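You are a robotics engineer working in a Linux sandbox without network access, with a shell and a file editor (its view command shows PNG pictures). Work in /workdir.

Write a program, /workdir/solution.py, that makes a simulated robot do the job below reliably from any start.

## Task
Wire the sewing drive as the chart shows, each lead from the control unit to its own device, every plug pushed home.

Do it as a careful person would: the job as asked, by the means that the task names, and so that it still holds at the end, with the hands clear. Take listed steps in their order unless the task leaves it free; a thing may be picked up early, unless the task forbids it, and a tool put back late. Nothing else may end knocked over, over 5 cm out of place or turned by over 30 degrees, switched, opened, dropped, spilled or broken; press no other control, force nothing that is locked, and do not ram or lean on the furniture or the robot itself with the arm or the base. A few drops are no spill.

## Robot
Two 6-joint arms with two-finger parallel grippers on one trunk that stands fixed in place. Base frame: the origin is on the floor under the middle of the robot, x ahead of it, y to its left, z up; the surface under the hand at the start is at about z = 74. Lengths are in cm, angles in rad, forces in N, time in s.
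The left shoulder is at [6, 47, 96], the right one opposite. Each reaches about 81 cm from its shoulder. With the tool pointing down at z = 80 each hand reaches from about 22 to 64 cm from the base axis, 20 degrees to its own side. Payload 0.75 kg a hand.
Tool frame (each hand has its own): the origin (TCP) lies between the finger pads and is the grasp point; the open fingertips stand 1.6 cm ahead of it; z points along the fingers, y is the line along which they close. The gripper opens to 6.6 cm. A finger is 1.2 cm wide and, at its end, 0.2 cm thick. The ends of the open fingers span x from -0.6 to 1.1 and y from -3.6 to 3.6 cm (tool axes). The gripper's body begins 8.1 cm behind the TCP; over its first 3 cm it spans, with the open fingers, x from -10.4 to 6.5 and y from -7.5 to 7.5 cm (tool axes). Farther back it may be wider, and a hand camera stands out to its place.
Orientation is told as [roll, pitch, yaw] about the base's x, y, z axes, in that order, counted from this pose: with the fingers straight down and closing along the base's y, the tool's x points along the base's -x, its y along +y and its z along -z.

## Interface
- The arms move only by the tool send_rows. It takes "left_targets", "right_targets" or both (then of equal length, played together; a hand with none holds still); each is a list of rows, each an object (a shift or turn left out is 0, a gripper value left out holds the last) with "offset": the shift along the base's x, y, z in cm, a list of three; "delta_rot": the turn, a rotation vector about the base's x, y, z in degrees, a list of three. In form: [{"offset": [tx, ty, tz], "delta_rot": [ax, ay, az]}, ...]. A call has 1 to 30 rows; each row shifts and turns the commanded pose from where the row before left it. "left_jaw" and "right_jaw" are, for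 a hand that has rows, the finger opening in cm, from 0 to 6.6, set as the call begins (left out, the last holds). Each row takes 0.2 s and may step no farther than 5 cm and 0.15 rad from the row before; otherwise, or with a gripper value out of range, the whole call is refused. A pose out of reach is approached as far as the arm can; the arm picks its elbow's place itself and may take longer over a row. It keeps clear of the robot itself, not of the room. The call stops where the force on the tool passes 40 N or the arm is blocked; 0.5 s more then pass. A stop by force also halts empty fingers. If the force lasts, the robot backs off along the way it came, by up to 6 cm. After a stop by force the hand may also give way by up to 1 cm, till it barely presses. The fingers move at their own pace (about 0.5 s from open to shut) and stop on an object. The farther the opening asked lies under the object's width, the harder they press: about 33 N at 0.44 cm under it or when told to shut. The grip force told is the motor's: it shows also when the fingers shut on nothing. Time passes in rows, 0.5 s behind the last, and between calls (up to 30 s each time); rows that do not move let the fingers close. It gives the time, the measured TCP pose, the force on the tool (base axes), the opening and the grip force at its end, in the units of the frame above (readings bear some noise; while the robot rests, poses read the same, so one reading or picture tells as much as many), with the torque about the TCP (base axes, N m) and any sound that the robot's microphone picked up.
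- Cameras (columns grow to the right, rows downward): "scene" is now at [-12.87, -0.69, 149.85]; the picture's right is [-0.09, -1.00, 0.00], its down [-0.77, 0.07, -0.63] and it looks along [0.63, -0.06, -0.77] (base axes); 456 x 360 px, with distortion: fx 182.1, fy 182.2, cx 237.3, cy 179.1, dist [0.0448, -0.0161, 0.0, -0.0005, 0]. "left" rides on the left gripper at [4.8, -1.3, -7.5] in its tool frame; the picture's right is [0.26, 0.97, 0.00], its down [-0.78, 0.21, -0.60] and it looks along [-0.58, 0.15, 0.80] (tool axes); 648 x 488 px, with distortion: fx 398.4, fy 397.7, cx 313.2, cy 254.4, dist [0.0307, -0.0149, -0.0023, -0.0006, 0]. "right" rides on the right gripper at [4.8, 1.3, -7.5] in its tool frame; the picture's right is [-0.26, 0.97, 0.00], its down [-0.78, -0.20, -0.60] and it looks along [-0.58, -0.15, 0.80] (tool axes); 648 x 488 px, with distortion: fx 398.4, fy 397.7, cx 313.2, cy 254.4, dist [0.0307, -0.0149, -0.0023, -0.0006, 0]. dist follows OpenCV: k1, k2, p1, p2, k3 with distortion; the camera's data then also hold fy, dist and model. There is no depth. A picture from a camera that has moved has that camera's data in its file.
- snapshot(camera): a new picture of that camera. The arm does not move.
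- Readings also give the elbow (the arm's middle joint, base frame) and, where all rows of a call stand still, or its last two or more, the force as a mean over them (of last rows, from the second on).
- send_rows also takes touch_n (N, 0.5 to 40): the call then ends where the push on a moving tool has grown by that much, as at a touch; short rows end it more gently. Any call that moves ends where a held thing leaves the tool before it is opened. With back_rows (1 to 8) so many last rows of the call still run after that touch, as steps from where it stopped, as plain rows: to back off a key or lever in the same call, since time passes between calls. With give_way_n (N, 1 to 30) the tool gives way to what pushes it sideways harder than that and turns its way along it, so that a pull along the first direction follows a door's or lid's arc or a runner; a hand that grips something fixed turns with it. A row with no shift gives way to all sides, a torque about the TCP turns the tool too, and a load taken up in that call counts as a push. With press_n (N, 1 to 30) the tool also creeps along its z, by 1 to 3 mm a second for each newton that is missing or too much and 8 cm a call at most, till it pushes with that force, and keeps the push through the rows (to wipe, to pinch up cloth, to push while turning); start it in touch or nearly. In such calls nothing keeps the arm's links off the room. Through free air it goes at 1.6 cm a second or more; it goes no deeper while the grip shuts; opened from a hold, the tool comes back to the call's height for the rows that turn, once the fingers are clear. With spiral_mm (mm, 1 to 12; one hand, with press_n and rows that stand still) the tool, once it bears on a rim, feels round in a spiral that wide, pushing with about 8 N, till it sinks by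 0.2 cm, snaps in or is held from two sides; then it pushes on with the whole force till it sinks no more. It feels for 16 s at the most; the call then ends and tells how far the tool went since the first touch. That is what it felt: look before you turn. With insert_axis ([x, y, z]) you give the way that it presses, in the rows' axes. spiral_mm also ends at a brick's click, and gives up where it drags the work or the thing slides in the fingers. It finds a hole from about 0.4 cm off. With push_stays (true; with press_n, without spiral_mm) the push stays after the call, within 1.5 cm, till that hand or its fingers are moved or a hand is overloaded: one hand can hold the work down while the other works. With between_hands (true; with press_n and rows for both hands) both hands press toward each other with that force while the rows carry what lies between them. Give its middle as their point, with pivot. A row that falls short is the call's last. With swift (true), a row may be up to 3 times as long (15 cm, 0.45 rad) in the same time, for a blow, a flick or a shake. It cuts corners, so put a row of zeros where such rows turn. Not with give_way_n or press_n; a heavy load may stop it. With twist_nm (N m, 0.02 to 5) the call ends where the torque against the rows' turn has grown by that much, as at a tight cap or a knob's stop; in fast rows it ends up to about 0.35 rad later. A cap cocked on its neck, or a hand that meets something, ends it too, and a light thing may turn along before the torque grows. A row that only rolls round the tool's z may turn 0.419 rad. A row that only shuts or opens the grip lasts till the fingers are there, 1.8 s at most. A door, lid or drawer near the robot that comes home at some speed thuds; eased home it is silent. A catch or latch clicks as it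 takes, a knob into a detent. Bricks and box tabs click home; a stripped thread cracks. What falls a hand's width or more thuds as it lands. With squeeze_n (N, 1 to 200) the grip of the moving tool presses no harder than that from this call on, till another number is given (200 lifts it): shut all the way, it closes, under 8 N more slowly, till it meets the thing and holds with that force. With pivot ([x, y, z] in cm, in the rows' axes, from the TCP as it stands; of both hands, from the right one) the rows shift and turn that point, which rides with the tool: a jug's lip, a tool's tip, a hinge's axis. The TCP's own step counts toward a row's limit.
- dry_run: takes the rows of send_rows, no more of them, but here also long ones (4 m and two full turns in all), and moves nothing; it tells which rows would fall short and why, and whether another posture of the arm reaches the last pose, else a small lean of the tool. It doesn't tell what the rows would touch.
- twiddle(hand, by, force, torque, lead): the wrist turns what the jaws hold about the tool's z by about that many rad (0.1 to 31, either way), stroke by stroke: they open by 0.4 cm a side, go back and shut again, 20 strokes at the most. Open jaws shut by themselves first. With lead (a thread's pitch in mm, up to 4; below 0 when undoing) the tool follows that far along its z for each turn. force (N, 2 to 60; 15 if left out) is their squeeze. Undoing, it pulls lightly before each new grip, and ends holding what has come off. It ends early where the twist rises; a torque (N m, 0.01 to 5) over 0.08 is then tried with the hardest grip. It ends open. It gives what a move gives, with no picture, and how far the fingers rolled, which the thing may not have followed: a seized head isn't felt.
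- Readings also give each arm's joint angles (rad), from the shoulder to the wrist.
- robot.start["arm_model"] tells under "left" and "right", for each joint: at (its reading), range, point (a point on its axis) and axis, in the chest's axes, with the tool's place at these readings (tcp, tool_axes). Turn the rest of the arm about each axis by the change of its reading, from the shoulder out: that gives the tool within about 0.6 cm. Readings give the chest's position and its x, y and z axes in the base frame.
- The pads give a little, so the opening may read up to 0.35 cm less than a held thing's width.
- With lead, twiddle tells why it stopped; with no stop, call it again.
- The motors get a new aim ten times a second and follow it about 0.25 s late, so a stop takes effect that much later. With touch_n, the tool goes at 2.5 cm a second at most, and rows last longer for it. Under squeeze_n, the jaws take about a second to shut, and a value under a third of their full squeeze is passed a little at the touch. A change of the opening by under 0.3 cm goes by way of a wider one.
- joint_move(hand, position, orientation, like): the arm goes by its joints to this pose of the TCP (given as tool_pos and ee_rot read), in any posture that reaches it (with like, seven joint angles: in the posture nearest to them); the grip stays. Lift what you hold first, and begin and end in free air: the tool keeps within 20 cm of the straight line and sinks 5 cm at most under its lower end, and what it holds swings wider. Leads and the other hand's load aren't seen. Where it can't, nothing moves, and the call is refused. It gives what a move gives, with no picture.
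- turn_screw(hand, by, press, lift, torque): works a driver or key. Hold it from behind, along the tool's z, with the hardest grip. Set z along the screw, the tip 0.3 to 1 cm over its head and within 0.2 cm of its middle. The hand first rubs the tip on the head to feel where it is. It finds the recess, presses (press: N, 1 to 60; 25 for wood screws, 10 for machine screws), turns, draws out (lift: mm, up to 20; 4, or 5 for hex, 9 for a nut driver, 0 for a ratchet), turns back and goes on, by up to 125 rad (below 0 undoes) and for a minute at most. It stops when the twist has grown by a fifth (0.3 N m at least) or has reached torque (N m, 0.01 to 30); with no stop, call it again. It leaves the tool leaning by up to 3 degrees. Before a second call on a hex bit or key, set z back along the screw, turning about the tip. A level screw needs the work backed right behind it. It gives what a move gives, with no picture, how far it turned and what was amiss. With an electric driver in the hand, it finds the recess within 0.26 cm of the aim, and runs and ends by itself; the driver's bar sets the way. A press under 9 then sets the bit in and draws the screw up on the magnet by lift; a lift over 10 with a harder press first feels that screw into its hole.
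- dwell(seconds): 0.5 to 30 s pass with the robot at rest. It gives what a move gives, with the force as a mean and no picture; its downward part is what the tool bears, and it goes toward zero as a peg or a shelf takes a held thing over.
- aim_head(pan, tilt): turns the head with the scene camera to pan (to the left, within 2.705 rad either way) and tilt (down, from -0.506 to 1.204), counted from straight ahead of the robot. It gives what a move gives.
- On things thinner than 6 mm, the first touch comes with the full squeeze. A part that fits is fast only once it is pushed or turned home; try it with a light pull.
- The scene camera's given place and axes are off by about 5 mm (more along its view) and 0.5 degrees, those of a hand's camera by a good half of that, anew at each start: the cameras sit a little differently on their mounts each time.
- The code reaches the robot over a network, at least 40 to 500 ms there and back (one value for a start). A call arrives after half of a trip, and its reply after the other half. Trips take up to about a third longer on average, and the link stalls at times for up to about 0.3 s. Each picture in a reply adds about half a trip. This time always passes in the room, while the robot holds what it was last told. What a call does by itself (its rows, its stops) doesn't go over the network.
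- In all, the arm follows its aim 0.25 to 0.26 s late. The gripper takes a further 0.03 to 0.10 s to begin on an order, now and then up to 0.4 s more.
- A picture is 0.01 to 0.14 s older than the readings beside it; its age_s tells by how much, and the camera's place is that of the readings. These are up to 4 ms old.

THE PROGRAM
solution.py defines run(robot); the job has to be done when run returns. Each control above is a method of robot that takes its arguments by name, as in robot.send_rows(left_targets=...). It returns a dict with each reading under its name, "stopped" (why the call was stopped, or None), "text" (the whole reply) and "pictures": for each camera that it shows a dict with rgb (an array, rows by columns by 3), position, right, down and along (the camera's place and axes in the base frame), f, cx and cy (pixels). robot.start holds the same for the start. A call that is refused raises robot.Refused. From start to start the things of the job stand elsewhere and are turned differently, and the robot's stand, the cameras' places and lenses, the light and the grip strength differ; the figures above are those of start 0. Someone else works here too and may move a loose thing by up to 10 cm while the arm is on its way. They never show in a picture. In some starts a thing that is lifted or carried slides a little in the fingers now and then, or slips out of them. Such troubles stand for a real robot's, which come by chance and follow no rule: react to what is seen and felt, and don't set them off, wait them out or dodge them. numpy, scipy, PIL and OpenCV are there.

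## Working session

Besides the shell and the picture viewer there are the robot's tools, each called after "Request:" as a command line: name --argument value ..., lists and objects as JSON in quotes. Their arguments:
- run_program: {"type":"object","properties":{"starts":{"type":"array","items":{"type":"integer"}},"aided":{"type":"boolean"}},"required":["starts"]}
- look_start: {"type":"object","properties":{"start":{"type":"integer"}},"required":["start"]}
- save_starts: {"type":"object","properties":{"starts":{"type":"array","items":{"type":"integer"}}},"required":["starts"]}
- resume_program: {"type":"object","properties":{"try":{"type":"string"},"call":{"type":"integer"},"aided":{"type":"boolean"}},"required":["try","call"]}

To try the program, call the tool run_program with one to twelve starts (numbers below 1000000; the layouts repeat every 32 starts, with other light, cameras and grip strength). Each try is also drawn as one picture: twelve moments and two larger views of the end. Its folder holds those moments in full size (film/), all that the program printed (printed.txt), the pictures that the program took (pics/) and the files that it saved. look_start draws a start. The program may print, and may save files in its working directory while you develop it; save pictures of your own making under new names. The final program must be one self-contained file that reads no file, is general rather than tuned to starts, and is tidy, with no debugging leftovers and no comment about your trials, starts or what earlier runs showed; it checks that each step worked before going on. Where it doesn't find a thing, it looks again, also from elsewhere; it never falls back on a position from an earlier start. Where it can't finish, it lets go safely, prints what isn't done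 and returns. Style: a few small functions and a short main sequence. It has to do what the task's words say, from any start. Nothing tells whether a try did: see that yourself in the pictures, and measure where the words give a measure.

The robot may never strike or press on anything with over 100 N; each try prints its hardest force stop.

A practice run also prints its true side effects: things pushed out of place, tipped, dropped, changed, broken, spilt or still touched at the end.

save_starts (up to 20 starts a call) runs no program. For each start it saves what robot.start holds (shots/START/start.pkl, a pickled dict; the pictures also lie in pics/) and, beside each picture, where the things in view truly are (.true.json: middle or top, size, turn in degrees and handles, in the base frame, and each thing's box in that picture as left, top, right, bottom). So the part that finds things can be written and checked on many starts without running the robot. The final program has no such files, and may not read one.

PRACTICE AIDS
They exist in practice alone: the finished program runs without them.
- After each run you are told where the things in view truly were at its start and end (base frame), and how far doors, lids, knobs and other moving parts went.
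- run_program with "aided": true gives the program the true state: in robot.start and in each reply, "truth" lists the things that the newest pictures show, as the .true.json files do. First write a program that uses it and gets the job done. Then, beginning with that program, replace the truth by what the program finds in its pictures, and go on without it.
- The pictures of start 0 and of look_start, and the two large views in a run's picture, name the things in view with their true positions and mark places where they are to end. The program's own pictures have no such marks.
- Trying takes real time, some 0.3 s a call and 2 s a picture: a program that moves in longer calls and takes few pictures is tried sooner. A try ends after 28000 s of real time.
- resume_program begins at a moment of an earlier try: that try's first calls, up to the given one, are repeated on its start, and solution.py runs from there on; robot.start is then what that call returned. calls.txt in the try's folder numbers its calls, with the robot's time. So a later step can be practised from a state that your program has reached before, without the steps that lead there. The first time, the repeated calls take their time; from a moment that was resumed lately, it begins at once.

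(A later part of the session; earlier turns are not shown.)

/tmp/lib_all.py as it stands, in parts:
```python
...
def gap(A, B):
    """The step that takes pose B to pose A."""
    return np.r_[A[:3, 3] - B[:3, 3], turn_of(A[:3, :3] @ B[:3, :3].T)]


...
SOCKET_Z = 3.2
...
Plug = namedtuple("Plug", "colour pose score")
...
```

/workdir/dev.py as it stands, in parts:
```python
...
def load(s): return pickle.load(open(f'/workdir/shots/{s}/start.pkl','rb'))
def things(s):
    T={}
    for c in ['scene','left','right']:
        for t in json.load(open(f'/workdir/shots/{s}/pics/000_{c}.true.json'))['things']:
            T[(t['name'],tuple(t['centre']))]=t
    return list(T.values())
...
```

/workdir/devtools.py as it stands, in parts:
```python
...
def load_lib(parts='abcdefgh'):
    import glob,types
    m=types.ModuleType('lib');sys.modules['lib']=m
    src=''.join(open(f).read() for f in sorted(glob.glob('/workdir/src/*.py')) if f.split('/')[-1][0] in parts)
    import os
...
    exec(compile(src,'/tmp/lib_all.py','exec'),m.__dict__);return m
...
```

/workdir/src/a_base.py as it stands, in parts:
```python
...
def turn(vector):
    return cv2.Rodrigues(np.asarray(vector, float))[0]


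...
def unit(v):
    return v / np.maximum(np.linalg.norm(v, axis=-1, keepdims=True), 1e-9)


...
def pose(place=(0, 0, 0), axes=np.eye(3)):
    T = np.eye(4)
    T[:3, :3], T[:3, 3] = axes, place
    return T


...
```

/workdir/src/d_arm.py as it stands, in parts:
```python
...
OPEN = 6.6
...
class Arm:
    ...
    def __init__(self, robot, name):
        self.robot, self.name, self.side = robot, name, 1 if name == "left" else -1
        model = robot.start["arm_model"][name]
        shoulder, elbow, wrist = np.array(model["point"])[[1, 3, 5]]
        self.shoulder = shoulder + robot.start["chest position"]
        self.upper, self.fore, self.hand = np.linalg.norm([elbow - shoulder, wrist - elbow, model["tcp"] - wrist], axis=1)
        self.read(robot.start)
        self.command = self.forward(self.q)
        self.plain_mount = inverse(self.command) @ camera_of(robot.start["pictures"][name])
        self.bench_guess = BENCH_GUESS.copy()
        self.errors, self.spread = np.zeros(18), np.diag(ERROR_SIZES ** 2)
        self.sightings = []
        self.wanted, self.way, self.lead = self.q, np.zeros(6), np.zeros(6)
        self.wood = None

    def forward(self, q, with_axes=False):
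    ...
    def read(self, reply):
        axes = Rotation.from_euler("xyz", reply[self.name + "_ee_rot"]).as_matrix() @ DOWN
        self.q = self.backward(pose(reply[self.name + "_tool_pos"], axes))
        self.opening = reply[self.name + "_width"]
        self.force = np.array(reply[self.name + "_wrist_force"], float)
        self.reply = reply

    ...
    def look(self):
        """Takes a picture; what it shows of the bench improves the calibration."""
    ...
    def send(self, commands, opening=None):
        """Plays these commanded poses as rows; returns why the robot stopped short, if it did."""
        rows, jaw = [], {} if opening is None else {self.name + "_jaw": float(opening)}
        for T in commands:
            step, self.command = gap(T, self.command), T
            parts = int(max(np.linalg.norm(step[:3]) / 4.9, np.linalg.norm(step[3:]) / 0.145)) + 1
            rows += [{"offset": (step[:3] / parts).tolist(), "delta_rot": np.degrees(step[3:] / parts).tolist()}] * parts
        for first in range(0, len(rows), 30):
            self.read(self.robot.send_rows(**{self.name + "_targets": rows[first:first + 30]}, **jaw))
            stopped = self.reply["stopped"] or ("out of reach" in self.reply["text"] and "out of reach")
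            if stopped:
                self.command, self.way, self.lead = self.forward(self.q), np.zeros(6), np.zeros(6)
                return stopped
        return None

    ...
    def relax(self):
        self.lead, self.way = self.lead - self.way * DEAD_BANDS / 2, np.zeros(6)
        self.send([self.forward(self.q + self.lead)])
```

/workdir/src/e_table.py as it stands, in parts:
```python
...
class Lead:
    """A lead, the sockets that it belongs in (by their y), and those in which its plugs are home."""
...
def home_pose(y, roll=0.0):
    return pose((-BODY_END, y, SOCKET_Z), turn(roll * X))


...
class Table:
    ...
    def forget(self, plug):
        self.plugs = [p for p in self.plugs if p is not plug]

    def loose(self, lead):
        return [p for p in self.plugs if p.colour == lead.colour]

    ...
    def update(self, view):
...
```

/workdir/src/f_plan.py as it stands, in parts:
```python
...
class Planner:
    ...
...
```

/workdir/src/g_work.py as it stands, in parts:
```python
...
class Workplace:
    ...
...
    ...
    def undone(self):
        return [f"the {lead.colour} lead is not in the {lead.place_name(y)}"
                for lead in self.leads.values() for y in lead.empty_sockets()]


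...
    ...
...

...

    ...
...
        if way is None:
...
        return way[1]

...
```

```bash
                cv2.fillConvexPoly(plugs, cv2.convexHull(cells_of(apply(plug.pose, part))), 1)
        return cables, plugs


E
cat > src/f_plan.py <<'E'
# ---------------------------------------------------------------- choosing what to do

# A grasp pinches a plug that far along it, the fingers leaning by pitch; crossed tells of a cable ahead of them.
Grasp = namedtuple("Grasp", "cost arm plug along pitch backward crossed")
Job = namedtuple("Job", "cost grasp socket spot")   # it ends in a socket or at a spot on the table
PITCHES = np.radians([-30, -15, 0, 10, 20, 28, 35, 40])
ALONGS = {-0.1: 0.0, -0.55: 0.3, 0.35: 0.3, -0.95: 1.0, 0.9: 1.5, -2.0: 3.0, 3.0: 3.0}   # with their costs
FINGER_GAP = 0.55
CABLE_LENGTH = 42.0
DETOUR = 7.0   # the cost of putting a plug down on the way
NO_LOAD = np.zeros((0, 3))


def clearance(tool, opening, leads, load=NO_LOAD):
    """The least distance of the hand and its load from what stands on the bench and from plugs that are home."""
    finger = FINGER_POINTS + opening / 2 * Y
    body = apply(tool, HAND)
    points = np.r_[body, apply(tool, np.r_[finger, finger * [1, -1, 1], load])]
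    seated = [((-3.6, y - lead.shape.half_width, SOCKET_Z - 0.7), (0, y + lead.shape.half_width, SOCKET_Z + 0.7))
              for lead in leads.values() for y in lead.home]
    boxes = np.array(FIXTURES + seated, float)
    boxes = boxes[((boxes[:, 0] < points.max(0) + 2) & (boxes[:, 1] > points.min(0) - 2)).all(1)]
    near = points[points[:, 0] > -6, None]
    outside = np.maximum(np.maximum(boxes[:, 0] - near, near - boxes[:, 1]), 0)
    return min(np.sqrt((outside ** 2).sum(-1).min(initial=4.0)), body[:, 2].min() - 1.2, points[:, 2].min() + 0.4)


def pinch(along, pitch, backward, axis_height):
    """The tool's pose in a level plug's frame, its fingers reaching down past the plug's axis."""
    height = 0.17 + 1.65 * np.cos(pitch) + 0.62 * abs(np.sin(pitch)) - axis_height
    return pose(along * X) @ tool_pose((height * np.tan(pitch) * (1 if backward else -1), 0, height), np.pi * backward, pitch)


def standing(plug, shape):
    """A lying plug's half width and the height of its axis."""
    return (shape.half_height, shape.half_width) if on_its_side(plug, shape) else (shape.half_width, shape.half_height)


def hold_of(grasp, shape):
    return pinch(grasp.along, grasp.pitch, grasp.backward, standing(grasp.plug.pose, shape)[1])


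def ways_to_grasp(arm, plug, table, failed):
    shape = table.leads[plug.colour].shape
    half, height = standing(plug.pose, shape)
    frame, (cables, others) = upright(plug.pose), table.crowd(plug)
    tried = [g for g in failed if g.plug.colour == plug.colour and apart(g.plug.pose, plug.pose) < 2.5]
    for along, cost in ALONGS.items():
        if along > BODY_END + shape.tip - 1:
            continue
        beside = (half + 0.15 if abs(along) < BODY_END else 0.55, half + FINGER_GAP + 0.5)
        crossed = covered(cables, frame, (along, BODY_END + shape.tip + 0.5), (0, half + 0.5)) > 0.4
        cost += 6 * covered(cables, frame, (along - 0.85, along + 0.85), beside) + 2 * crossed + 6 * ramp(plug.score, 0.7, 0.45)
        for pitch, backward in product(PITCHES, (False, True)):
            room = arm.room(frame @ pinch(along, pitch, backward, height))
            if room > 0.02:
                lean = 2.2 * np.sin(pitch) * (1 if backward else -1)
                extra = 12 * covered(others, frame, (along - 0.8 + min(lean, 0), along + 0.8 + max(lean, 0)), beside)
                extra += 4 * ramp(room, 0.3, 0) + 1.5 * abs(pitch - 0.4)
                extra += sum(1 + 2 * (g.along == along) + (g.pitch == pitch) + (g.arm is arm) for g in tried)
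                yield Grasp(cost + extra, arm, plug, along, pitch, backward, crossed)


def way_into(arm, lead, y, hold, leads, margin):
    """The cost of seating a plug that is held like this, and the plug's pose at home; None if it can't be done."""
    ways = []
    for roll in np.radians([0, -12, 12, -22, 22, -32, 32] if lead.shape.round else [0]):
        tool = home_pose(y, roll) @ hold
        room = arm.room(np.array([shifted(tool, by) for by in ((0, 0, 0), (-lead.shape.tip - 4.5, 0, 0), (-3, 0, 4))])).min()
        if room > margin - 0.1:
            ways.append((4 * ramp(room, 0.45, 0) + abs(roll), roll))
    for cost, roll in sorted(ways):
        tool = home_pose(y, roll) @ hold
        if min(clearance(shifted(tool, up * Z), 2 * lead.shape.half_width + 0.6, leads) for up in (0, 3)) > 0.1 + margin:
            return cost, home_pose(y, roll)
    return None


def way_down(arm, spot, hold, sideways, leads):
    """The tool's pose for letting a plug go at a spot, or None; one on its side is let go leaning, to fall flat."""
    frames = [pose(1.2 * Z, turn(lean * X)) for lean in (0.8, -0.8)] if sideways else [pose(0.3 * Z)]
    tools = [spot @ frame @ hold for frame in frames]
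    return max([T for T in tools if arm.room(T) > 0.03 and clearance(T, 3, leads) > 0.35], key=arm.room, default=None)


def burial(lead, other, plug):
    """The harm in finishing a lead while another's plug lies within its loop.

    The plug may get covered, and lifting it links the two leads, which is the worse the less slack they have.
    """
    a, b = lead.circuit, other.circuit
    half, middle = abs(a.unit_y - a.device.y) / 2, (a.unit_y + a.device.y) / 2
    depth = np.sqrt(2 * (CABLE_LENGTH / np.pi) ** 2 - half ** 2)
    within = ramp(np.hypot(min(plug.pose[0, 3] + 4, 0) / depth, (plug.pose[1, 3] - middle) / (half + 1)), 1.3, 0.9)
    slack = 2 * CABLE_LENGTH - 2 * half - abs(b.unit_y - b.device.y)
    return within * (3 + 9 * (a.device.y * b.device.y < 0) * ramp(2 * abs(a.unit_y - b.unit_y) / slack, 0.4, 1))


class Planner:
    """Finds the cheapest next job: a plug straight into a socket, or else to a better spot on the table."""

    def __init__(self, arms, table):
        self.arms, self.table, self.leads = arms, table, table.leads
        self.failed, self.entries = [], {}

    def next_job(self, plugs):
        self.entries = {}
        delay, closing = self.order_costs()
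        best, choices = Job(np.inf, None, None, None), []
        for plug in sorted(plugs, key=lambda p: delay[p.colour]):
            if delay[plug.colour] < best.cost:
                grasps = [g._replace(cost=g.cost + delay[plug.colour])
                          for arm in self.arms for g in ways_to_grasp(arm, plug, self.table, self.failed)]
                choices.append(sorted(grasps, key=lambda g: g.cost))
                best = self.direct_job(choices[-1], closing[plug.colour], best)
        for grasps in choices:
            best = self.staging_job(grasps, best)
        return best if best.grasp else None

    def order_costs(self):
        """For each lead, the cost of taking it next, and the further cost of finishing it now."""
        leads = [lead for lead in self.leads.values() if lead.empty_sockets()]
        harm = {(a, b): sum(burial(a, b, plug) for plug in self.table.loose(b)) for a, b in permutations(leads, 2)}
        orders = {order: sum(harm[pair] for pair in combinations(order, 2)) for order in permutations(leads)}
        delay = {a.colour: min(cost for order, cost in orders.items() if order[0] is a) + 3 * (not a.home) for a in leads}
        return delay, {a.colour: 0.5 * len(a.home) * sum(harm[a, b] for b in leads if b is not a) for a in leads}

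    def fits(self, grasp):
        shape = self.leads[grasp.plug.colour].shape
        opening = 2 * (standing(grasp.plug.pose, shape)[0] + FINGER_GAP)
        return clearance(upright(grasp.plug.pose) @ hold_of(grasp, shape), opening, self.leads) > 0.35

    def entry_cost(self, arm, plug, y, along, pitch):
        lead, key = self.leads[plug.colour], (arm.name, y, along, pitch)
        if key not in self.entries:
            way = way_into(arm, lead, y, pinch(along, pitch, False, lead.shape.half_height), self.leads, 0.15)
            self.entries[key] = way[0] if way else np.inf
        return self.entries[key] + 0.3 * self.dragging(home_pose(y), plug)

    def other_end(self, plug):
        """Where the cable of this plug comes from, if that is known."""
        lead = self.leads[plug.colour]
        ends = [p.pose for p in self.table.loose(lead) if p is not plug] + [shifted(home_pose(y), -5 * X) for y in lead.home]
        return (ends + [plug.pose @ pose(-15 * X)])[0][:3, 3]

    def dragging(self, places, plug):
        """How far the lead's other end would be pulled along with this plug at these places."""
        return np.maximum(np.linalg.norm(places[..., :3, 3] - self.other_end(plug), axis=-1) - CABLE_LENGTH + 5, 0)

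    def direct_job(self, grasps, closing, best):
        for g in grasps:
            lead = self.leads[g.plug.colour]
            if g.backward or g.pitch < 0 or not -1 < g.along < 0.5 or on_its_side(g.plug.pose, lead.shape):
                continue
            for y in lead.empty_sockets() if g.cost + closing < best.cost else ():
                cost = g.cost + closing + self.entry_cost(g.arm, g.plug, y, g.along, g.pitch)
                if cost < best.cost and self.fits(g):
                    best = Job(cost, g, y, None)
        return best

    def spots_for(self, plug):
        """Level poses on the table, and what each costs as a stop on this plug's way to a socket."""
        lead, middle = self.leads[plug.colour], self.arms[0].base()[1, 3]
        headings = np.array([pose(axes=turn(yaw * Z)) for yaw in np.arange(12) * np.pi / 6])
        spots = np.array([pose((x, middle + y, lead.shape.half_height)) @ headings
                          for x, y in product(np.arange(-21, -8, 1.5), np.arange(-24, 24.1, 2))])
        onward = np.full(spots.shape[:2], 20.0)
        for arm, y, pitch in product(self.arms, lead.empty_sockets(), PITCHES[2:]):
            room = arm.room(spots @ pinch(-0.1, pitch, False, lead.shape.half_height))
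            cost = self.entry_cost(arm, plug, y, -0.1, pitch) + 4 * ramp(room, 0.35, 0.05) + 1.5 * abs(pitch - 0.4)
            onward = np.minimum(onward, np.where(room > 0.05, cost, 20))
        cost = 0.6 * onward + 0.2 * np.roll(onward, 1, axis=1) + 0.2 * np.roll(onward, -1, axis=1)
        crowd = cv2.dilate(np.maximum(*self.table.crowd(plug)), np.ones((3, 3), np.uint8))
        cost += covered(crowd, spots, (-2.2, 2 + lead.shape.tip), (0.2, 1), 0.4) + covered(crowd, spots, (-1.8, 1.8), (1, 2.6), 0.4)
        cost += (1 + 3 * len(lead.home)) * self.dragging(spots, plug)
        cost += 0.03 * np.linalg.norm(spots[..., :3, 3] - plug.pose[:3, 3], axis=-1)
        cost += 1.5 * (1 - (spots[..., :3, 0] * unit(spots[..., :3, 3] - self.other_end(plug))).sum(-1))
        return spots.reshape(-1, 4, 4), cost.ravel()

    def staging_job(self, grasps, best):
        postures = {}
        for g in grasps:
            if g.cost + DETOUR < best.cost and (g.arm, g.pitch, g.backward) not in postures and self.fits(g):
                postures[g.arm, g.pitch, g.backward] = g
        if postures:
            shape = self.leads[grasps[0].plug.colour].shape
            spots, spot_costs = self.spots_for(grasps[0].plug)
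        for g in postures.values():
            hold = hold_of(g, shape)
            costs = g.cost + DETOUR + spot_costs + 30 * ramp(g.arm.room(spots @ hold), 0.15, 0.03)
            for k in np.argsort(costs)[:60]:
                if costs[k] < best.cost and way_down(g.arm, spots[k], hold, on_its_side(g.plug.pose, shape), self.leads) is not None:
                    best = Job(costs[k], g, None, spots[k])
        return best


E
cat > src/g_work.py <<'E'
# ---------------------------------------------------------------- getting about and looking

# Poses for first looks at the drive, for the left arm: x, y, z and yaw, pitch, roll in degrees.
FIRST_LOOKS = [(-23, 12, 17, -28, 8, 0), (-25, 10, 21, -15, 20, 0), (-13, 13, 9, -25, 20, 0),
               (-16, 17, 14, 40, 10, 10), (-10, 30, 9, 0, 5, -10), (-16, 38, 16, -55, 0, 0)]
CARRY_HEIGHT = 8.0


class Workplace:
    def __init__(self, robot):
        self.arms = [Arm(robot, name) for name in ("left", "right")]
        self.leads, self.parked = {}, set()
        self.table = Table(self.leads)
        self.planner = Planner(self.arms, self.table)
        self.chart_votes = np.zeros((len(CIRCUITS), len(COLOURS)))
        self.ajar = None   # a plug that sticks in its socket but is not home

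    def travel(self, arm, goal, opening=None, load=NO_LOAD):
        """Takes the hand to goal, with the other hand out of the way."""
        for other in self.arms:
            if other is not arm:
                self.park(other)
        self.parked.discard(arm)
        self.route(arm, goal, opening, load)

    def route(self, arm, goal, opening=None, load=NO_LOAD):
        """Goes up, across and down, by the first route that is clear."""
        start, routes, stride = arm.tool(), [], 2.5 if len(load) else 4.0
        width = arm.opening if opening is None else opening
        floor = min(0.8, *[clearance(T, width, self.leads, load) for T in (start, goal)]) - 0.15
        for back, height in product((0, 5, 10), (CARRY_HEIGHT, CARRY_HEIGHT + 3, CARRY_HEIGHT + 8)):
            up, over = [shifted(T, max(0, height - T[2, 3]) * Z) for T in (start, goal)]
            away, back_in = [shifted(T, -min(back, max(0, T[0, 3] + 22)) * X) for T in (up, over)]
            path = line(start, up, 2) + line(up, away, stride) + arm.swing(away, back_in, stride)
            path += line(back_in, over, stride) + line(over, goal, 1.5)
            path = [T for T, before in zip(path, [start] + path) if np.abs(gap(T, before)).max() > 1e-3] or [goal]
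            worst = min(min(clearance(T, width, self.leads, load) for T in path) - floor, 3 * (arm.room(np.array(path)).min() + 0.1))
            routes.append((worst, path))
            if worst > 0:
                break
        note('      route', len(routes), max(r[0] for r in routes)) if len(routes) > 8 else None
        arm.follow(max(routes, key=lambda r: r[0])[1], opening=opening)

    def park(self, arm):
        if arm not in self.parked:
            self.route(arm, tool_pose((-22, arm.base()[1, 3] + 44 * arm.side, 22)))
            self.parked.add(arm)

    def get_bearings(self, arm):
        """Calibrates an arm on the drive and the chart, and reads the chart on the way."""
        for x, y, z, yaw, pitch, roll in FIRST_LOOKS * 2:
            if len(arm.sightings) >= len(FIRST_LOOKS):
                return
            goal = tool_pose((x, y * arm.side, z), *np.radians([yaw * arm.side, pitch, roll * arm.side]))
            if not arm.sightings:
                goal[:3, 3] = min(x, -22), goal[1, 3], max(z, 17)
            while arm.room(goal) < 0.1 and abs(goal[1, 3]) < 45:
                goal = shifted(goal, (-0.5, 2 * arm.side, 0))
            self.travel(arm, goal)
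            view = arm.look()
            if view.located and view.shares:
                self.read_chart(view)
        if len(arm.sightings) < 3:
            raise Trouble(f"the {arm.name} camera does not find the drive")

    def read_chart(self, view):
        points = apply(CHART, [[(0, u + du, v + dv) for u, du, dv in product(CHART_PLUGS, (-0.6, 0, 0.6), (-0.3, 0.3))]
                               for v in CHART_ROWS])
        pixels, shown = view.project(points)
        self.chart_votes += np.array([(view.sample(view.shares[c], pixels) * shown).sum(1) for c in COLOURS]).T

    def assign_leads(self):
        rows, columns = linear_sum_assignment(-self.chart_votes)
        note('chart', self.chart_votes[rows, columns], [COLOURS[c] for c in columns])
        if (self.chart_votes[rows, columns] > 3).sum() < len(CIRCUITS) - 1:
            raise Trouble("the chart cannot be read")
        self.leads.update({COLOURS[c]: Lead(COLOURS[c], CIRCUITS[r]) for r, c in zip(rows, columns)})

    def look_down(self, place, height=18.0, yaw=0.0, rather=None):
        """A picture of a place from as steeply above as an arm can get; None if neither gets there."""
        def awkwardness(option):
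            arm, pitch, aside = option
            return pitch + 0.04 * aside + 0.3 * (arm is not (rather or self.arms[int(place[1] < arm.base()[1, 3])]))

        for arm, pitch, aside in sorted(product(self.arms, np.radians([-22, -12, 0, 12]), (0, 4, 8, 14)), key=awkwardness):
            goal = tool_pose((0, 0, height), yaw, pitch)
            camera = goal @ arm.mount()
            ray = camera[:3, 2] - 0.12 * camera[:3, 1]
            goal = shifted(goal, np.r_[place[:2], 0] - camera[:3, 3] + ray * camera[2, 3] / ray[2] + aside * arm.side * Y)
            if arm.room(goal) > 0.03 and clearance(goal, OPEN, self.leads) > 1:
                self.travel(arm, goal, OPEN)
                return arm.look()
        return None

    def look_at_table(self, place, height=18.0, yaw=0.0, rather=None):
        view = self.look_down(place, height, yaw, rather)
        if view:
            self.table.update(view)

    def search(self, leads, near):
        """Looks over the table, from near outward and then from closer, till these leads' plugs are accounted for."""
        middle = self.arms[0].base()[1, 3]
        high = [((-13, middle + y), 21, 0) for y in (-44, -27, -9, 9, 27, 44)]
        low = [((x, y), 13, yaw) for y in np.arange(-48, 49, 12) for x, yaw in ((-6, 0), (-20, 0.6 * np.sign(y)))]
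        for stations in (high, low):
            for place, height, yaw in sorted(stations, key=lambda s: np.linalg.norm(np.subtract(s[0], near[:2]))):
                missing = [lead for lead in leads if len(self.table.loose(lead)) < len(lead.empty_sockets())]
                if any(stations is high or self.table.shows_cable(lead, place) for lead in missing):
                    self.look_at_table(place, height, yaw)

    def choose_job(self):
        """The next job, for a plug and a spot that have been seen since anything was last moved."""
        if self.ajar:
            plug, self.ajar = self.ajar, None
            return self.planner.next_job([plug])
        job, searched = None, False
        for _ in range(10):
            job = self.planner.next_job(self.table.plugs)
            if job is None:
                if searched:
                    break
                self.table.plugs, searched = [], True
                self.search(self.leads.values(), self.arms[0].tool()[:3, 3])
            elif not self.table.is_fresh(job.grasp.plug):
                plug = job.grasp.plug
                self.look_at_table(plug.pose[:3, 3], rather=job.grasp.arm)
                self.table.forget(plug)
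                self.search([self.leads[plug.colour]], plug.pose[:3, 3])
            elif job.spot is not None and covered(self.table.seen, job.spot, (-2, 2), (0, 2)) < 8 and not searched:
                self.look_at_table(job.spot[:3, 3], rather=job.grasp.arm)
            else:
                break
        return job

    def inspect(self, lead, y, view=None):
        """Notes whether a socket's plug is home, part of the way in or missing; looks again where it is not seen."""
        home, shape = home_pose(y), lead.shape
        for yaw in (None, 0.0, 0.5 * np.sign(y + 0.1)):
            view = view if yaw is None else self.look_down((-3, y), 14, yaw)
            if view and view.project(apply(home, shape.body))[1].mean() > 0.5:
                seen = fit_plug(view, lead.colour, shape, home, (1.0, 0.08, 0.08, 0.3 if shape.round else 0.05, 0.05, 0.05),
                                [(-out, 0, 0, 0, 0, 0) for out in np.arange(0, shape.tip, 0.6)])
                note('home fit', lead.colour, y, seen.score, gap(seen.pose, home) * [1, 1, 1, 57, 57, 57])
                if seen.score > 0.4 and np.linalg.norm(gap(seen.pose, home)[1:3]) < 0.5:
                    break
        else:
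            lead.home.discard(y)
            return view
        if seen.pose[0, 3] > home[0, 3] - 0.3:
            lead.home.add(y)
        else:
            lead.home.discard(y)
            self.ajar = seen
        return view

    def all_still_home(self):
        view = None
        for y, lead in sorted((y, lead) for lead in self.leads.values() for y in lead.home):
            view = self.inspect(lead, y, view)
            if self.undone():
                return False
        return True

    def undone(self):
        return [f"the {lead.colour} lead is not in the {lead.place_name(y)}"
                for lead in self.leads.values() for y in lead.empty_sockets()]


# ---------------------------------------------------------------- handling a plug

SLIDES = [(x, 0, z, 0, pitch, 0) for x, z, pitch in
          [(0.6, 0, 0), (-0.6, 0, 0), (0, -0.5, 0), (0, 0.5, 0), (0, 0, 0.3), (0, 0, -0.3), (-1.2, 0, 0), (1.2, 0, 0)]]
# Shifts along y and z with which a socket is tried.
AIMS = [(0, 0), (0, 0), (0, 0.17), (0, -0.17), (0.17, 0), (-0.17, 0)]


class Errand:
    """One job under way. hold is the tool's pose in the frame of the plug between the fingers."""

    def __init__(self, place, job):
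        self.place, self.job, self.arm = place, job, job.grasp.arm
        self.lead = place.leads[job.grasp.plug.colour]
        self.colour, self.shape = self.lead.colour, self.lead.shape
        self.hold = hold_of(job.grasp, self.shape)
        self.sideways = on_its_side(job.grasp.plug.pose, self.shape)
        self.refuge = None   # a spot where the plug can be laid down again

    def plug(self):
        return self.arm.tool() @ inverse(self.hold)

    def in_socket(self):
        tip = apply(self.plug(), (BODY_END + self.shape.tip) * X)
        return tip[0] > -0.1 and abs(tip[2] - SOCKET_Z) < 0.7

    def pick_up(self):
        arm, plug, shape = self.arm, self.job.grasp.plug, self.shape
        half, height = standing(plug.pose, shape)
        self.place.travel(arm, shifted(upright(plug.pose) @ self.hold, 2.8 * Z), 2 * (half + FINGER_GAP))
        seen = fit_plug(arm.look(), self.colour, shape, plug.pose, (0.4, 0.4, 0.12, 0.08, 0.05, 0.15),
                        [(0,) * 6, (0.6, 0, 0, 0, 0, 0), (-0.6, 0, 0, 0, 0, 0)])
        note('hover fit', seen.score, gap(seen.pose, plug.pose) * [1, 1, 1, 57, 57, 57], truth_gap(seen))
        if seen.score < 0.35:
            raise Trouble(f"the {self.colour} plug is no longer where it was seen")
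        frame = upright(seen.pose)
        frame[2, 3] = max(height, frame[2, 3] - 0.15)
        goal = frame @ self.hold
        arm.go(shifted(goal, 1.3 * Z))
        arm.glide(shifted(goal, 1.3 * Z), goal, 0.45)
        note('down', gap(arm.tool(), goal) * [1, 1, 1, 57, 57, 57])
        arm.grip(0)
        note('width', arm.opening)
        on_body = abs(self.job.grasp.along) < BODY_END
        if not any(-0.4 < arm.opening - 2 * size < 0.15 for size in ((shape.half_width, shape.half_height) if on_body else (0.36,))):
            raise Trouble(f"the fingers did not close on the {self.colour} plug alone")
        if on_body and not shape.round:
            self.sideways = arm.opening < shape.half_width + shape.half_height
        reached = inverse(frame) @ arm.tool()
        self.hold = nudged(reached, -gap(reached, self.hold) * [0, 1, 0, 1, 0, 1])

    def draw_out(self):
        """Slides the plug back out of a socket, or from under a cable that crosses it."""
        arm, stuck = self.arm, self.in_socket()
        length = BODY_END + self.shape.tip - self.job.grasp.along + 2.5
        for distance in (length, length - 2) if stuck or self.job.grasp.crossed else ():
            goal = shifted(arm.tool(), 0.4 * (not stuck) * Z - distance * self.plug()[:3, 0])
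            if arm.room(goal) > -0.02 and clearance(goal, arm.opening, self.place.leads) > 0.2:
                arm.go(goal, 0.8)
                break
        self.refuge = upright(self.plug())
        self.refuge[:3, 3] = np.clip(self.refuge[0, 3], -22, -7), self.refuge[1, 3], self.shape.half_height

    def check_hold(self):
        """Sees how the plug sits between the fingers now."""
        view, expected = self.arm.look(), self.plug()
        seen = fit_plug(view, self.colour, self.shape, expected, (0.15, 0.06, 0.1, 0.02, 0.05, 0.02))
        if seen.score < 0.7 or apart(seen.pose, expected) > 0.25:
            slid = fit_plug(view, self.colour, self.shape, expected, (0.8, 0.06, 0.6, 0.02, 0.3, 0.02), [(0,) * 6] + SLIDES)
            seen = slid if slid.score > seen.score + 0.05 else seen
        note('hold fit', view.located, seen.score, gap(inverse(expected) @ seen.pose, np.eye(4)) * [1, 1, 1, 57, 57, 57], truth_gap(seen), self.arm.opening)
        if seen.score < 0.3:
            raise Trouble(f"the {self.colour} plug is not seen between the fingers")
        self.hold = inverse(seen.pose) @ self.arm.tool()

    def carry(self, tool):
        self.place.travel(self.arm, tool, load=apply(inverse(self.hold), np.concatenate(whole(self.shape))))
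        if not self.arm.holds():
            raise Trouble(f"the {self.colour} plug has slipped out of the fingers")

    def let_go(self):
        """Opens just enough, then draws the fingers away along themselves and upward."""
        arm, opening = self.arm, min(OPEN, max(self.arm.opening, 1.3) + 1.0)
        for _ in range(3):
            arm.grip(opening)
            if arm.opening > opening - 0.25:
                break
        tool = arm.tool()
        arm.go(shifted(tool, 1.5 * Z - 3 * tool[:3, 2]), 1.0)

    def put_down(self, spot):
        hold = hold_of(self.job.grasp, self.shape)
        ways = [way_down(self.arm, spot, hold, sideways, self.place.leads) for sideways in (self.sideways, False)]
        goal = next((tool for tool in ways if tool is not None), shifted(spot @ hold, 0.5 * Z))
        self.carry(shifted(goal, 1.5 * Z))
        self.arm.go(goal, 0.8)
        self.let_go()

    def entry(self):
        way = way_into(self.arm, self.lead, self.job.socket, self.hold, self.place.leads, 0.0)
        if way is None:
            raise Trouble(f"the {self.colour} plug sits too awkwardly in the fingers")
        return way[1]

    def seat(self):
        """Brings the plug to its socket and pushes it home."""
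        def before(distance):
            return shifted(home, -(self.shape.tip + distance) * X) @ self.hold

        arm, home = self.arm, self.entry()
        self.carry(shifted(before(4.5), 3 * Z))
        self.check_hold()
        for dy, dz in AIMS:
            home = shifted(self.entry(), (0, dy, dz))
            arm.go(before(4.2))
            arm.go(before(2.2), 0.7)
            self.check_hold()
            arm.follow([before(1.7)], learning=0.7)
            arm.glide(before(1.7), before(0.2), 0.3)
            note('at rim', gap(arm.tool(), before(0.2)) * [1, 1, 1, 57, 57, 57], 'room', arm.room(arm.tool()), arm.force)
            if self.push_home(home):
                return self.let_go()
            arm.go(before(1.5), 0.7)
        raise Trouble(f"the {self.colour} plug does not go into the {self.lead.place_name(self.job.socket)}")

    def push_home(self, home):
        """Pushes in, harder only while the plug rests and the way that the socket guides it; true once it has snapped in."""
        def to_go():
            return home[0, 3] - self.plug()[0, 3]

        aim, force, snapped, stopped = home, 1.0, False, None
        while not (snapped or stopped) and force < (8 if to_go() > self.shape.tip - 0.2 else 20):
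            left, stride = to_go(), 0.55 if force < 3 else 0.35 if force < 8 else 0.2
            if left < self.shape.tip - 0.5:
                aim = nudged(aim, 0.5 * gap(self.plug(), aim) * [0, 1, 1, 1, 1, 1])
            stopped = self.arm.push(shifted(aim, -max(left - stride, -0.1) * X) @ self.hold, force)
            snapped = "snap" in self.arm.reply["text"]
            note('  push', force, gap(self.plug(), home) * [1, 1, 1, 57, 57, 57], self.arm.force, stopped, snapped)
            force += 3 * (left - to_go() < 0.4 * stride or to_go() < -0.1)
        self.arm.relax()
        return snapped

    def give_up(self):
        """Lays down what the hand may still hold, and lifts the hand away."""
        self.arm.relax()
        if self.arm.holds() and self.refuge is not None and not self.in_socket():
            try:
                return self.put_down(self.refuge)
            except Trouble as trouble:
                print(trouble)
        self.let_go()


# ---------------------------------------------------------------- the job

def carry_out(place, job):
    errand, table, plug = Errand(place, job), place.table, job.grasp.plug
    note('JOB', errand.arm.name, plug.colour, 'cost %.1f grasp %.1f' % (job.cost, job.grasp.cost), job.grasp.along, 'pitch %d' % np.degrees(job.grasp.pitch), 'back' * job.grasp.backward, 'crossed' * int(job.grasp.crossed), 'side' * int(errand.sideways), 'from', brief(plug.pose), 'to', job.socket if job.spot is None else brief(job.spot))
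    table.forget(plug)
    table.disturb()
    try:
        errand.pick_up()
        errand.draw_out()
        if job.spot is None and not errand.sideways:
            errand.seat()
        else:
            errand.put_down(errand.refuge if job.spot is None else job.spot)
    except Trouble as trouble:
        print(trouble)
        note('TROUBLE', trouble)
        place.planner.failed.append(job.grasp)
        errand.give_up()
    hand = errand.arm.tool()[:3, 3]
    if errand.refuge is not None:
        table.cables[plug.colour][:] = False
    if job.socket is not None and abs(hand[1] - job.socket) < 5 and hand[2] > SOCKET_Z + 3:
        place.inspect(errand.lead, job.socket, errand.arm.look())
    note('HOME', plug.colour, job.socket) if job.socket in errand.lead.home else None
    if job.socket not in errand.lead.home and not place.ajar:
        place.look_at_table(hand)
        place.search([errand.lead], hand)


def wire_all(place):
    for _ in range(40):
        try:
            if not place.undone() and place.all_still_home():
                return
            job = place.choose_job()
            if job is None:
                return
            carry_out(place, job)
        except Trouble as trouble:
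            print(trouble)
            note('TROUBLE outside', trouble)


def run(robot):
    cv2.setNumThreads(1)
    place = Workplace(robot)
    try:
        for arm in place.arms:
            place.get_bearings(arm)
        place.assign_leads()
        place.search(place.leads.values(), place.arms[1].tool()[:3, 3])
        wire_all(place)
        for arm in place.arms:
            place.park(arm)
    except Trouble as trouble:
        print(trouble)
    print("\n".join(place.undone()) or ("all plugs are home" if place.leads else "nothing is wired"))
E
python3 - <<'E'
def sub(f,a,b):
    s=open(f).read();assert s.count(a)==1,(f,a,s.count(a));open(f,'w').write(s.replace(a,b))
sub('/workdir/src/e_table.py','''    def update(self, view):''','''    def shows_cable(self, lead, place):
        return (np.linalg.norm(TABLE_GRID[self.cables[lead.colour]][:, :2] - place, axis=1) < 10).sum() > 20

    def update(self, view):''')
sub('/workdir/devrun.py',"pickle.dump(p,open('ck_%d.pkl'%robot.n,'wb'));log(robot.n,'CHECKPOINT')","pickle.dump(p,gzip.open('ck_%d.pkl'%robot.n,'wb',1));log(robot.n,'CHECKPOINT cpu %d'%time.process_time())")
sub('/workdir/devrun.py',"pickle.load(open('/workdir/runs/%s/ck_%d.pkl'%(run_,n),'rb'))","pickle.load(gzip.open('/workdir/runs/%s/ck_%d.pkl'%(run_,n),'rb'))")
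sub('/workdir/devrun.py',"import devtools,os,traceback","import devtools,os,traceback,gzip")
sub('/workdir/devtools.py',"    open('/tmp/lib_all.py','w').write(src)","    import os\n    if not os.path.exists('/tmp/lib_all.py') or open('/tmp/lib_all.py').read()!=src: open('/tmp/lib_all.py','w').write(src)")
E
df -h /workdir | tail -1; du -sh runs; env | grep -i thread
```

```text
/dev/vda        252G  2.2G   79G   3% /
739M	runs
```

```bash
cd /workdir; cat > ed.py <<'E'
def sub(f,a,b):
    f='/workdir/src/'+f if '/' not in f else f
    s=open(f).read();assert s.count(a)==1,(f,a,s.count(a));open(f,'w').write(s.replace(a,b))
E
python3 - <<'E'
from ed import sub
sub('d_arm.py','''        self.wood = None
''','''        self.wood, self.snapped = None, False
''')
sub('d_arm.py','''            stopped = self.reply["stopped"]''','''            self.snapped |= "snap" in self.reply["text"]
            stopped = self.reply["stopped"]''')
sub('g_work.py','''    def inspect(self, lead, y, view=None):
        """Notes whether a socket's plug is home, part of the way in or missing; looks again where it is not seen."""
        home, shape = home_pose(y), lead.shape
        for yaw in (None, 0.0, 0.5 * np.sign(y + 0.1)):
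''','''    def inspect(self, lead, y, view, snapped=True):
        """Notes whether a socket's plug is home, part of the way in or missing; in doubt it looks again."""
        home, shape, found = home_pose(y), lead.shape, None
        for yaw in (None, 0.0, 0.5 * np.sign(y + 0.1)):
''')
sub('g_work.py','''                if seen.score > 0.4 and np.linalg.norm(gap(seen.pose, home)[1:3]) < 0.5:
                    break
        else:
            lead.home.discard(y)
            return view
        if seen.pose[0, 3] > home[0, 3] - 0.3:
            lead.home.add(y)
        else:
            lead.home.discard(y)
            self.ajar = seen
        return view
''','''                if seen.score > 0.4 and np.linalg.norm(gap(seen.pose, home)[1:3]) < 0.5:
                    found = seen
                    if snapped and seen.pose[0, 3] > home[0, 3] - 0.3:
                        lead.home.add(y)
                        return view
        lead.home.discard(y)
        self.ajar = found
        return view
''')
sub('g_work.py','''        aim, force, snapped, stopped = home, 1.0, False, None
        while not (snapped or stopped) and''','''        aim, force, stopped = home, 1.0, None
        while not (self.arm.snapped or stopped) and''')
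sub('g_work.py','''            snapped = "snap" in self.arm.reply["text"]
''','')
sub('g_work.py','self.arm.force, stopped, snapped)','self.arm.force, stopped, self.arm.snapped)')
sub('g_work.py','''        self.arm.relax()
        return snapped''','''        self.arm.relax()
        return self.arm.snapped''')
sub('g_work.py','''        arm, home = self.arm, self.entry()
''','''        arm, home = self.arm, self.entry()
        arm.snapped = False
''')
sub('g_work.py','''    if job.socket is not None and abs(hand[1] - job.socket) < 5 and hand[2] > SOCKET_Z + 3:
        place.inspect(errand.lead, job.socket, errand.arm.look())
''','''    if job.socket is not None and errand.in_reach_of_socket:
        place.inspect(errand.lead, job.socket, errand.arm.look(), errand.arm.snapped)
''')
sub('g_work.py','''        self.refuge = None   # a spot where the plug can be laid down again
''','''        self.refuge = None   # a spot where the plug can be laid down again
        self.left_in_socket = self.job.grasp.plug.pose[2, 3] > SOCKET_Z - 0.7
''')
sub('g_work.py','errand.in_reach_of_socket','errand.left_in_socket')
sub('g_work.py','''        arm, opening = self.arm, min(OPEN, max(self.arm.opening, 1.3) + 1.0)
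''','''        arm, opening = self.arm, min(OPEN, max(self.arm.opening, 1.3) + 1.0)
        self.left_in_socket = self.in_socket() or (self.left_in_socket and self.refuge is None)
''')
sub('g_work.py','''        return tip[0] > -0.1 and abs(tip[2] - SOCKET_Z) < 0.7''','''        return tip[0] > -0.4 and abs(tip[2] - SOCKET_Z) < 1''')
E
cat > solution.py <<'E'
import os
os.environ['OPENBLAS_NUM_THREADS']='1'
import sys; sys.path.insert(0,'/workdir')
from devrun import run
E
cat > t14.py <<'E'
from devtools import *
import dev,types
L=load_lib();L.note=lambda *a:None
br=lambda T:'(%.0f %.0f yaw %d)'%(*T[:2,3],np.degrees(np.arctan2(T[1,0],T[0,0])))
for s in map(int,sys.argv[1:]):
    T=dev.things(s);ch=[t for t in T if t['name']=='wiring chart']
    if not ch: continue
    o=np.array(ch[0]['centre'])*[1,1,0]+[-17.4,4.5,74]
    p=L.Workplace(types.SimpleNamespace(start=dev.load(s)))
    for a in p.arms: a.bench_guess=o
    p.leads.update({c:L.Lead(c,k) for c,k in zip(['yellow','red','blue','green','white'],L.CIRCUITS)})
    for t in T:
        if t['name'].endswith('plug'):
            c=t['name'].split()[0];P=L.pose(np.array(t['centre'])-o,L.turn(np.radians(t['yaw']+90)*L.Z))@L.pose(((1-p.leads[c].shape.tip)/2,0,0))
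            p.table.plugs.append(L.Plug(c,P,.8))
    print('START',s,o)
    for k in range(25):
        t0=time.process_time();j=p.planner.next_job(p.table.plugs)
        if j is None: break
        g=j.grasp;print('  %.1fs'%(time.process_time()-t0),g.arm.name,g.plug.colour,'%.1f'%j.cost,g.along,'%d'%np.degrees(g.pitch),'back'*g.backward,br(g.plug.pose),'->',j.socket if j.spot is None else br(j.spot))
        p.table.forget(g.plug);to=L.home_pose(j.socket) if j.spot is None else j.spot
        for q in p.table.loose(p.leads[g.plug.colour]):
            d=q.pose[:3,3]-to[:3,3];d[2]=0
            if np.linalg.norm(d)>38: q.pose[:2,3]=(to[:3,3]+38*L.unit(d))[:2];q.pose[:3,:3]=L.turn(np.arctan2(d[1],d[0])*L.Z)
        if j.spot is None: p.leads[g.plug.colour].home.add(j.socket)
        else: p.table.plugs.append(L.Plug(g.plug.colour,j.spot.copy(),.8))
    print('  left',p.undone())
E
python3 t14.py 0 1 2 4 9
```

```text
START 0 [47.5 -7.  74. ]
  1.1s right yellow 12.6 -0.1 28  (-11 -29 yaw -98) -> 8.4
  1.3s right red 15.0 -0.1 28  (-22 -23 yaw 116) -> 4.2
  1.4s right white 15.3 -0.1 10  (-10 0 yaw 52) -> -8.4
  1.5s right blue 13.8 -0.1 28 back (-5 12 yaw -122) -> (-20 5 yaw 180)
  0.5s right blue 6.1 -0.1 20  (-20 5 yaw 180) -> 0.0
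  0.8s right yellow 12.8 -0.1 20  (-7 -29 yaw -98) -> (-20 5 yaw -150)
  0.2s right white 0.9 -0.1 10  (-7 -2 yaw 52) -> -39.5
  1.0s left yellow 6.6 -0.1 20  (-20 5 yaw -150) -> 37.0
  1.5s right red 11.3 -0.1 20  (-19 -21 yaw 115) -> (-21 7 yaw 180)
  1.2s left red 4.8 -0.1 10  (-21 7 yaw 180) -> 22.5
  1.4s left green 10.6 -0.1 35  (-16 45 yaw 100) -> -4.2
  0.9s left green 8.9 -0.1 10  (-15 31 yaw 110) -> (-21 9 yaw 150)
  0.5s right green 0.6 -0.1 20  (-21 9 yaw 150) -> -30.5
  left ['the blue lead is not in the panel socket of the device']
START 1 [47.5  3.  74. ]
  0.7s left red 16.1 -0.1 0  (-17 -8 yaw 73) -> 22.5
  0.5s left blue 13.4 -0.95 28  (-10 14 yaw -96) -> 0.0
  2.0s right red 13.4 -0.1 20  (-11 -8 yaw 94) -> (-16 -7 yaw -90)
  0.4s left red 8.4 -0.1 20  (-16 -7 yaw -90) -> 4.2
  1.9s left blue 9.2 -0.1 20  (-13 14 yaw -99) -> (-21 -3 yaw 180)
  0.2s right blue 1.9 -0.1 10  (-21 -3 yaw 180) -> -20.0
  1.4s right yellow 8.5 -0.1 35  (-6 -35 yaw -67) -> 8.4
  1.6s right white 15.4 -0.1 28  (-16 2 yaw 92) -> -8.4
  1.5s left green 16.9 -0.1 28  (-11 44 yaw 73) -> -4.2
  1.2s left green 18.8 -0.1 20  (-6 34 yaw 96) -> (-20 -1 yaw 150)
  0.9s right green 15.4 -0.1 20  (-20 -1 yaw 150) -> -30.5
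  0.6s right white 18.7 -0.1 28  (-12 2 yaw 92) -> -39.5
  left ['the yellow lead is not in the pedal socket of the device']
START 2 [52.5  3.  74. ]
  0.9s left blue 18.7 -0.1 40  (-6 15 yaw -68) -> 0.0
  2.8s left red 21.7 -0.1 28 back (-11 -9 yaw 113) -> (-21 -1 yaw 180)
  0.7s left red 14.0 -0.1 10  (-21 -1 yaw 180) -> 22.5
  1.8s left blue 16.6 -0.1 20 back (-9 14 yaw -68) -> (-21 -5 yaw 180)
  1.3s right blue 10.1 -0.1 10  (-21 -5 yaw 180) -> -20.0
  2.1s right red 16.1 -0.1 20  (-7 -8 yaw 113) -> (-12 -9 yaw -59)
  1.3s left red 12.0 -0.1 28  (-12 -9 yaw -59) -> 4.2
  1.1s left green 7.7 -0.1 20  (-22 39 yaw 72) -> -4.2
  1.6s left green 9.0 -0.1 35 back (-16 31 yaw 112) -> (-21 -3 yaw 150)
  0.3s right green 0.4 -0.1 20  (-21 -3 yaw 150) -> -30.5
  1.6s right yellow 16.3 -0.1 20  (-10 -38 yaw -95) -> (-18 -3 yaw 29)
  0.9s left yellow 6.1 -0.1 20  (-18 -3 yaw 29) -> 8.4
  1.1s right yellow 9.2 -0.55 20  (-5 -29 yaw -95) -> (-21 -9 yaw -90)
  0.3s left yellow 0.6 -0.1 20  (-21 -9 yaw -90) -> 37.0
  0.5s right white 3.9 -0.1 35  (-21 7 yaw 103) -> -8.4
  0.2s right white 1.7 -0.1 40  (-18 8 yaw 103) -> -39.5
  left []
START 4 [52.5  8.  74. ]
  0.4s left blue 11.0 -0.1 35  (-13 20 yaw -72) -> 0.0
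  1.5s left red 15.5 -0.1 28 back (-11 -10 yaw 83) -> (-21 -8 yaw -150)
  0.6s left red 7.7 -0.1 20  (-21 -8 yaw -150) -> 4.2
  1.9s right red 13.4 -0.1 20  (-7 -10 yaw 79) -> (-21 -12 yaw -90)
  0.9s left red 6.9 -0.1 10  (-21 -12 yaw -90) -> 22.5
  1.8s left green 10.3 -0.1 20  (-6 48 yaw 103) -> -4.2
  2.2s left blue 10.4 -0.1 20 back (-10 21 yaw -72) -> (-21 -12 yaw 180)
  0.4s right blue 2.5 -0.1 20  (-21 -12 yaw 180) -> -20.0
  2.0s left green 9.2 -0.1 20 back (-7 33 yaw 98) -> (-21 -10 yaw 180)
  0.2s right green 0.5 -0.1 10  (-21 -10 yaw 180) -> -30.5
  1.9s right yellow 16.0 -0.1 20  (-8 -42 yaw -68) -> (-14 -4 yaw 59)
  0.8s left yellow 7.3 -0.1 0  (-14 -4 yaw 59) -> 8.4
  1.1s left white 16.8 -0.1 35  (-20 0 yaw 59) -> -8.4
  0.7s right white 19.0 -0.1 28  (-16 -2 yaw 59) -> -39.5
  left ['the yellow lead is not in the pedal socket of the device']
START 9 [ 47.5 -12.   74. ]
  1.4s right yellow 28.0 -0.1 28  (-6 -26 yaw -64) -> 8.4
  1.6s left blue 28.0 -0.1 20  (-8 20 yaw -77) -> (-21 10 yaw 180)
  0.7s right blue 20.1 -0.1 20  (-21 10 yaw 180) -> 0.0
  1.2s left blue 25.3 -0.1 20  (-5 21 yaw -77) -> (-20 14 yaw 150)
  0.8s right blue 21.0 -0.1 0  (-20 14 yaw 150) -> -20.0
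  0.8s right red 22.1 -0.1 10  (-10 -9 yaw 67) -> 4.2
  1.2s right white 18.7 -0.1 10  (-9 5 yaw 68) -> -8.4
  1.5s right red 18.2 -0.1 0  (-13 -7 yaw 67) -> (-21 14 yaw 180)
  0.6s left red 12.5 -0.1 20  (-21 14 yaw 180) -> 22.5
  1.2s right green 16.6 -0.1 40  (-21 25 yaw 126) -> -4.2
  1.5s left green 19.1 -0.1 0 back (-18 28 yaw 126) -> (-20 14 yaw 119)
  0.8s right green 16.1 -0.1 20  (-20 14 yaw 119) -> -30.5
  1.1s right white 24.5 -2.0 -14  (-5 3 yaw 68) -> (-10 2 yaw 119)
  0.7s right white 18.6 -0.1 20  (-10 2 yaw 119) -> -39.5
  left ['the yellow lead is not in the pedal socket of the device']
```

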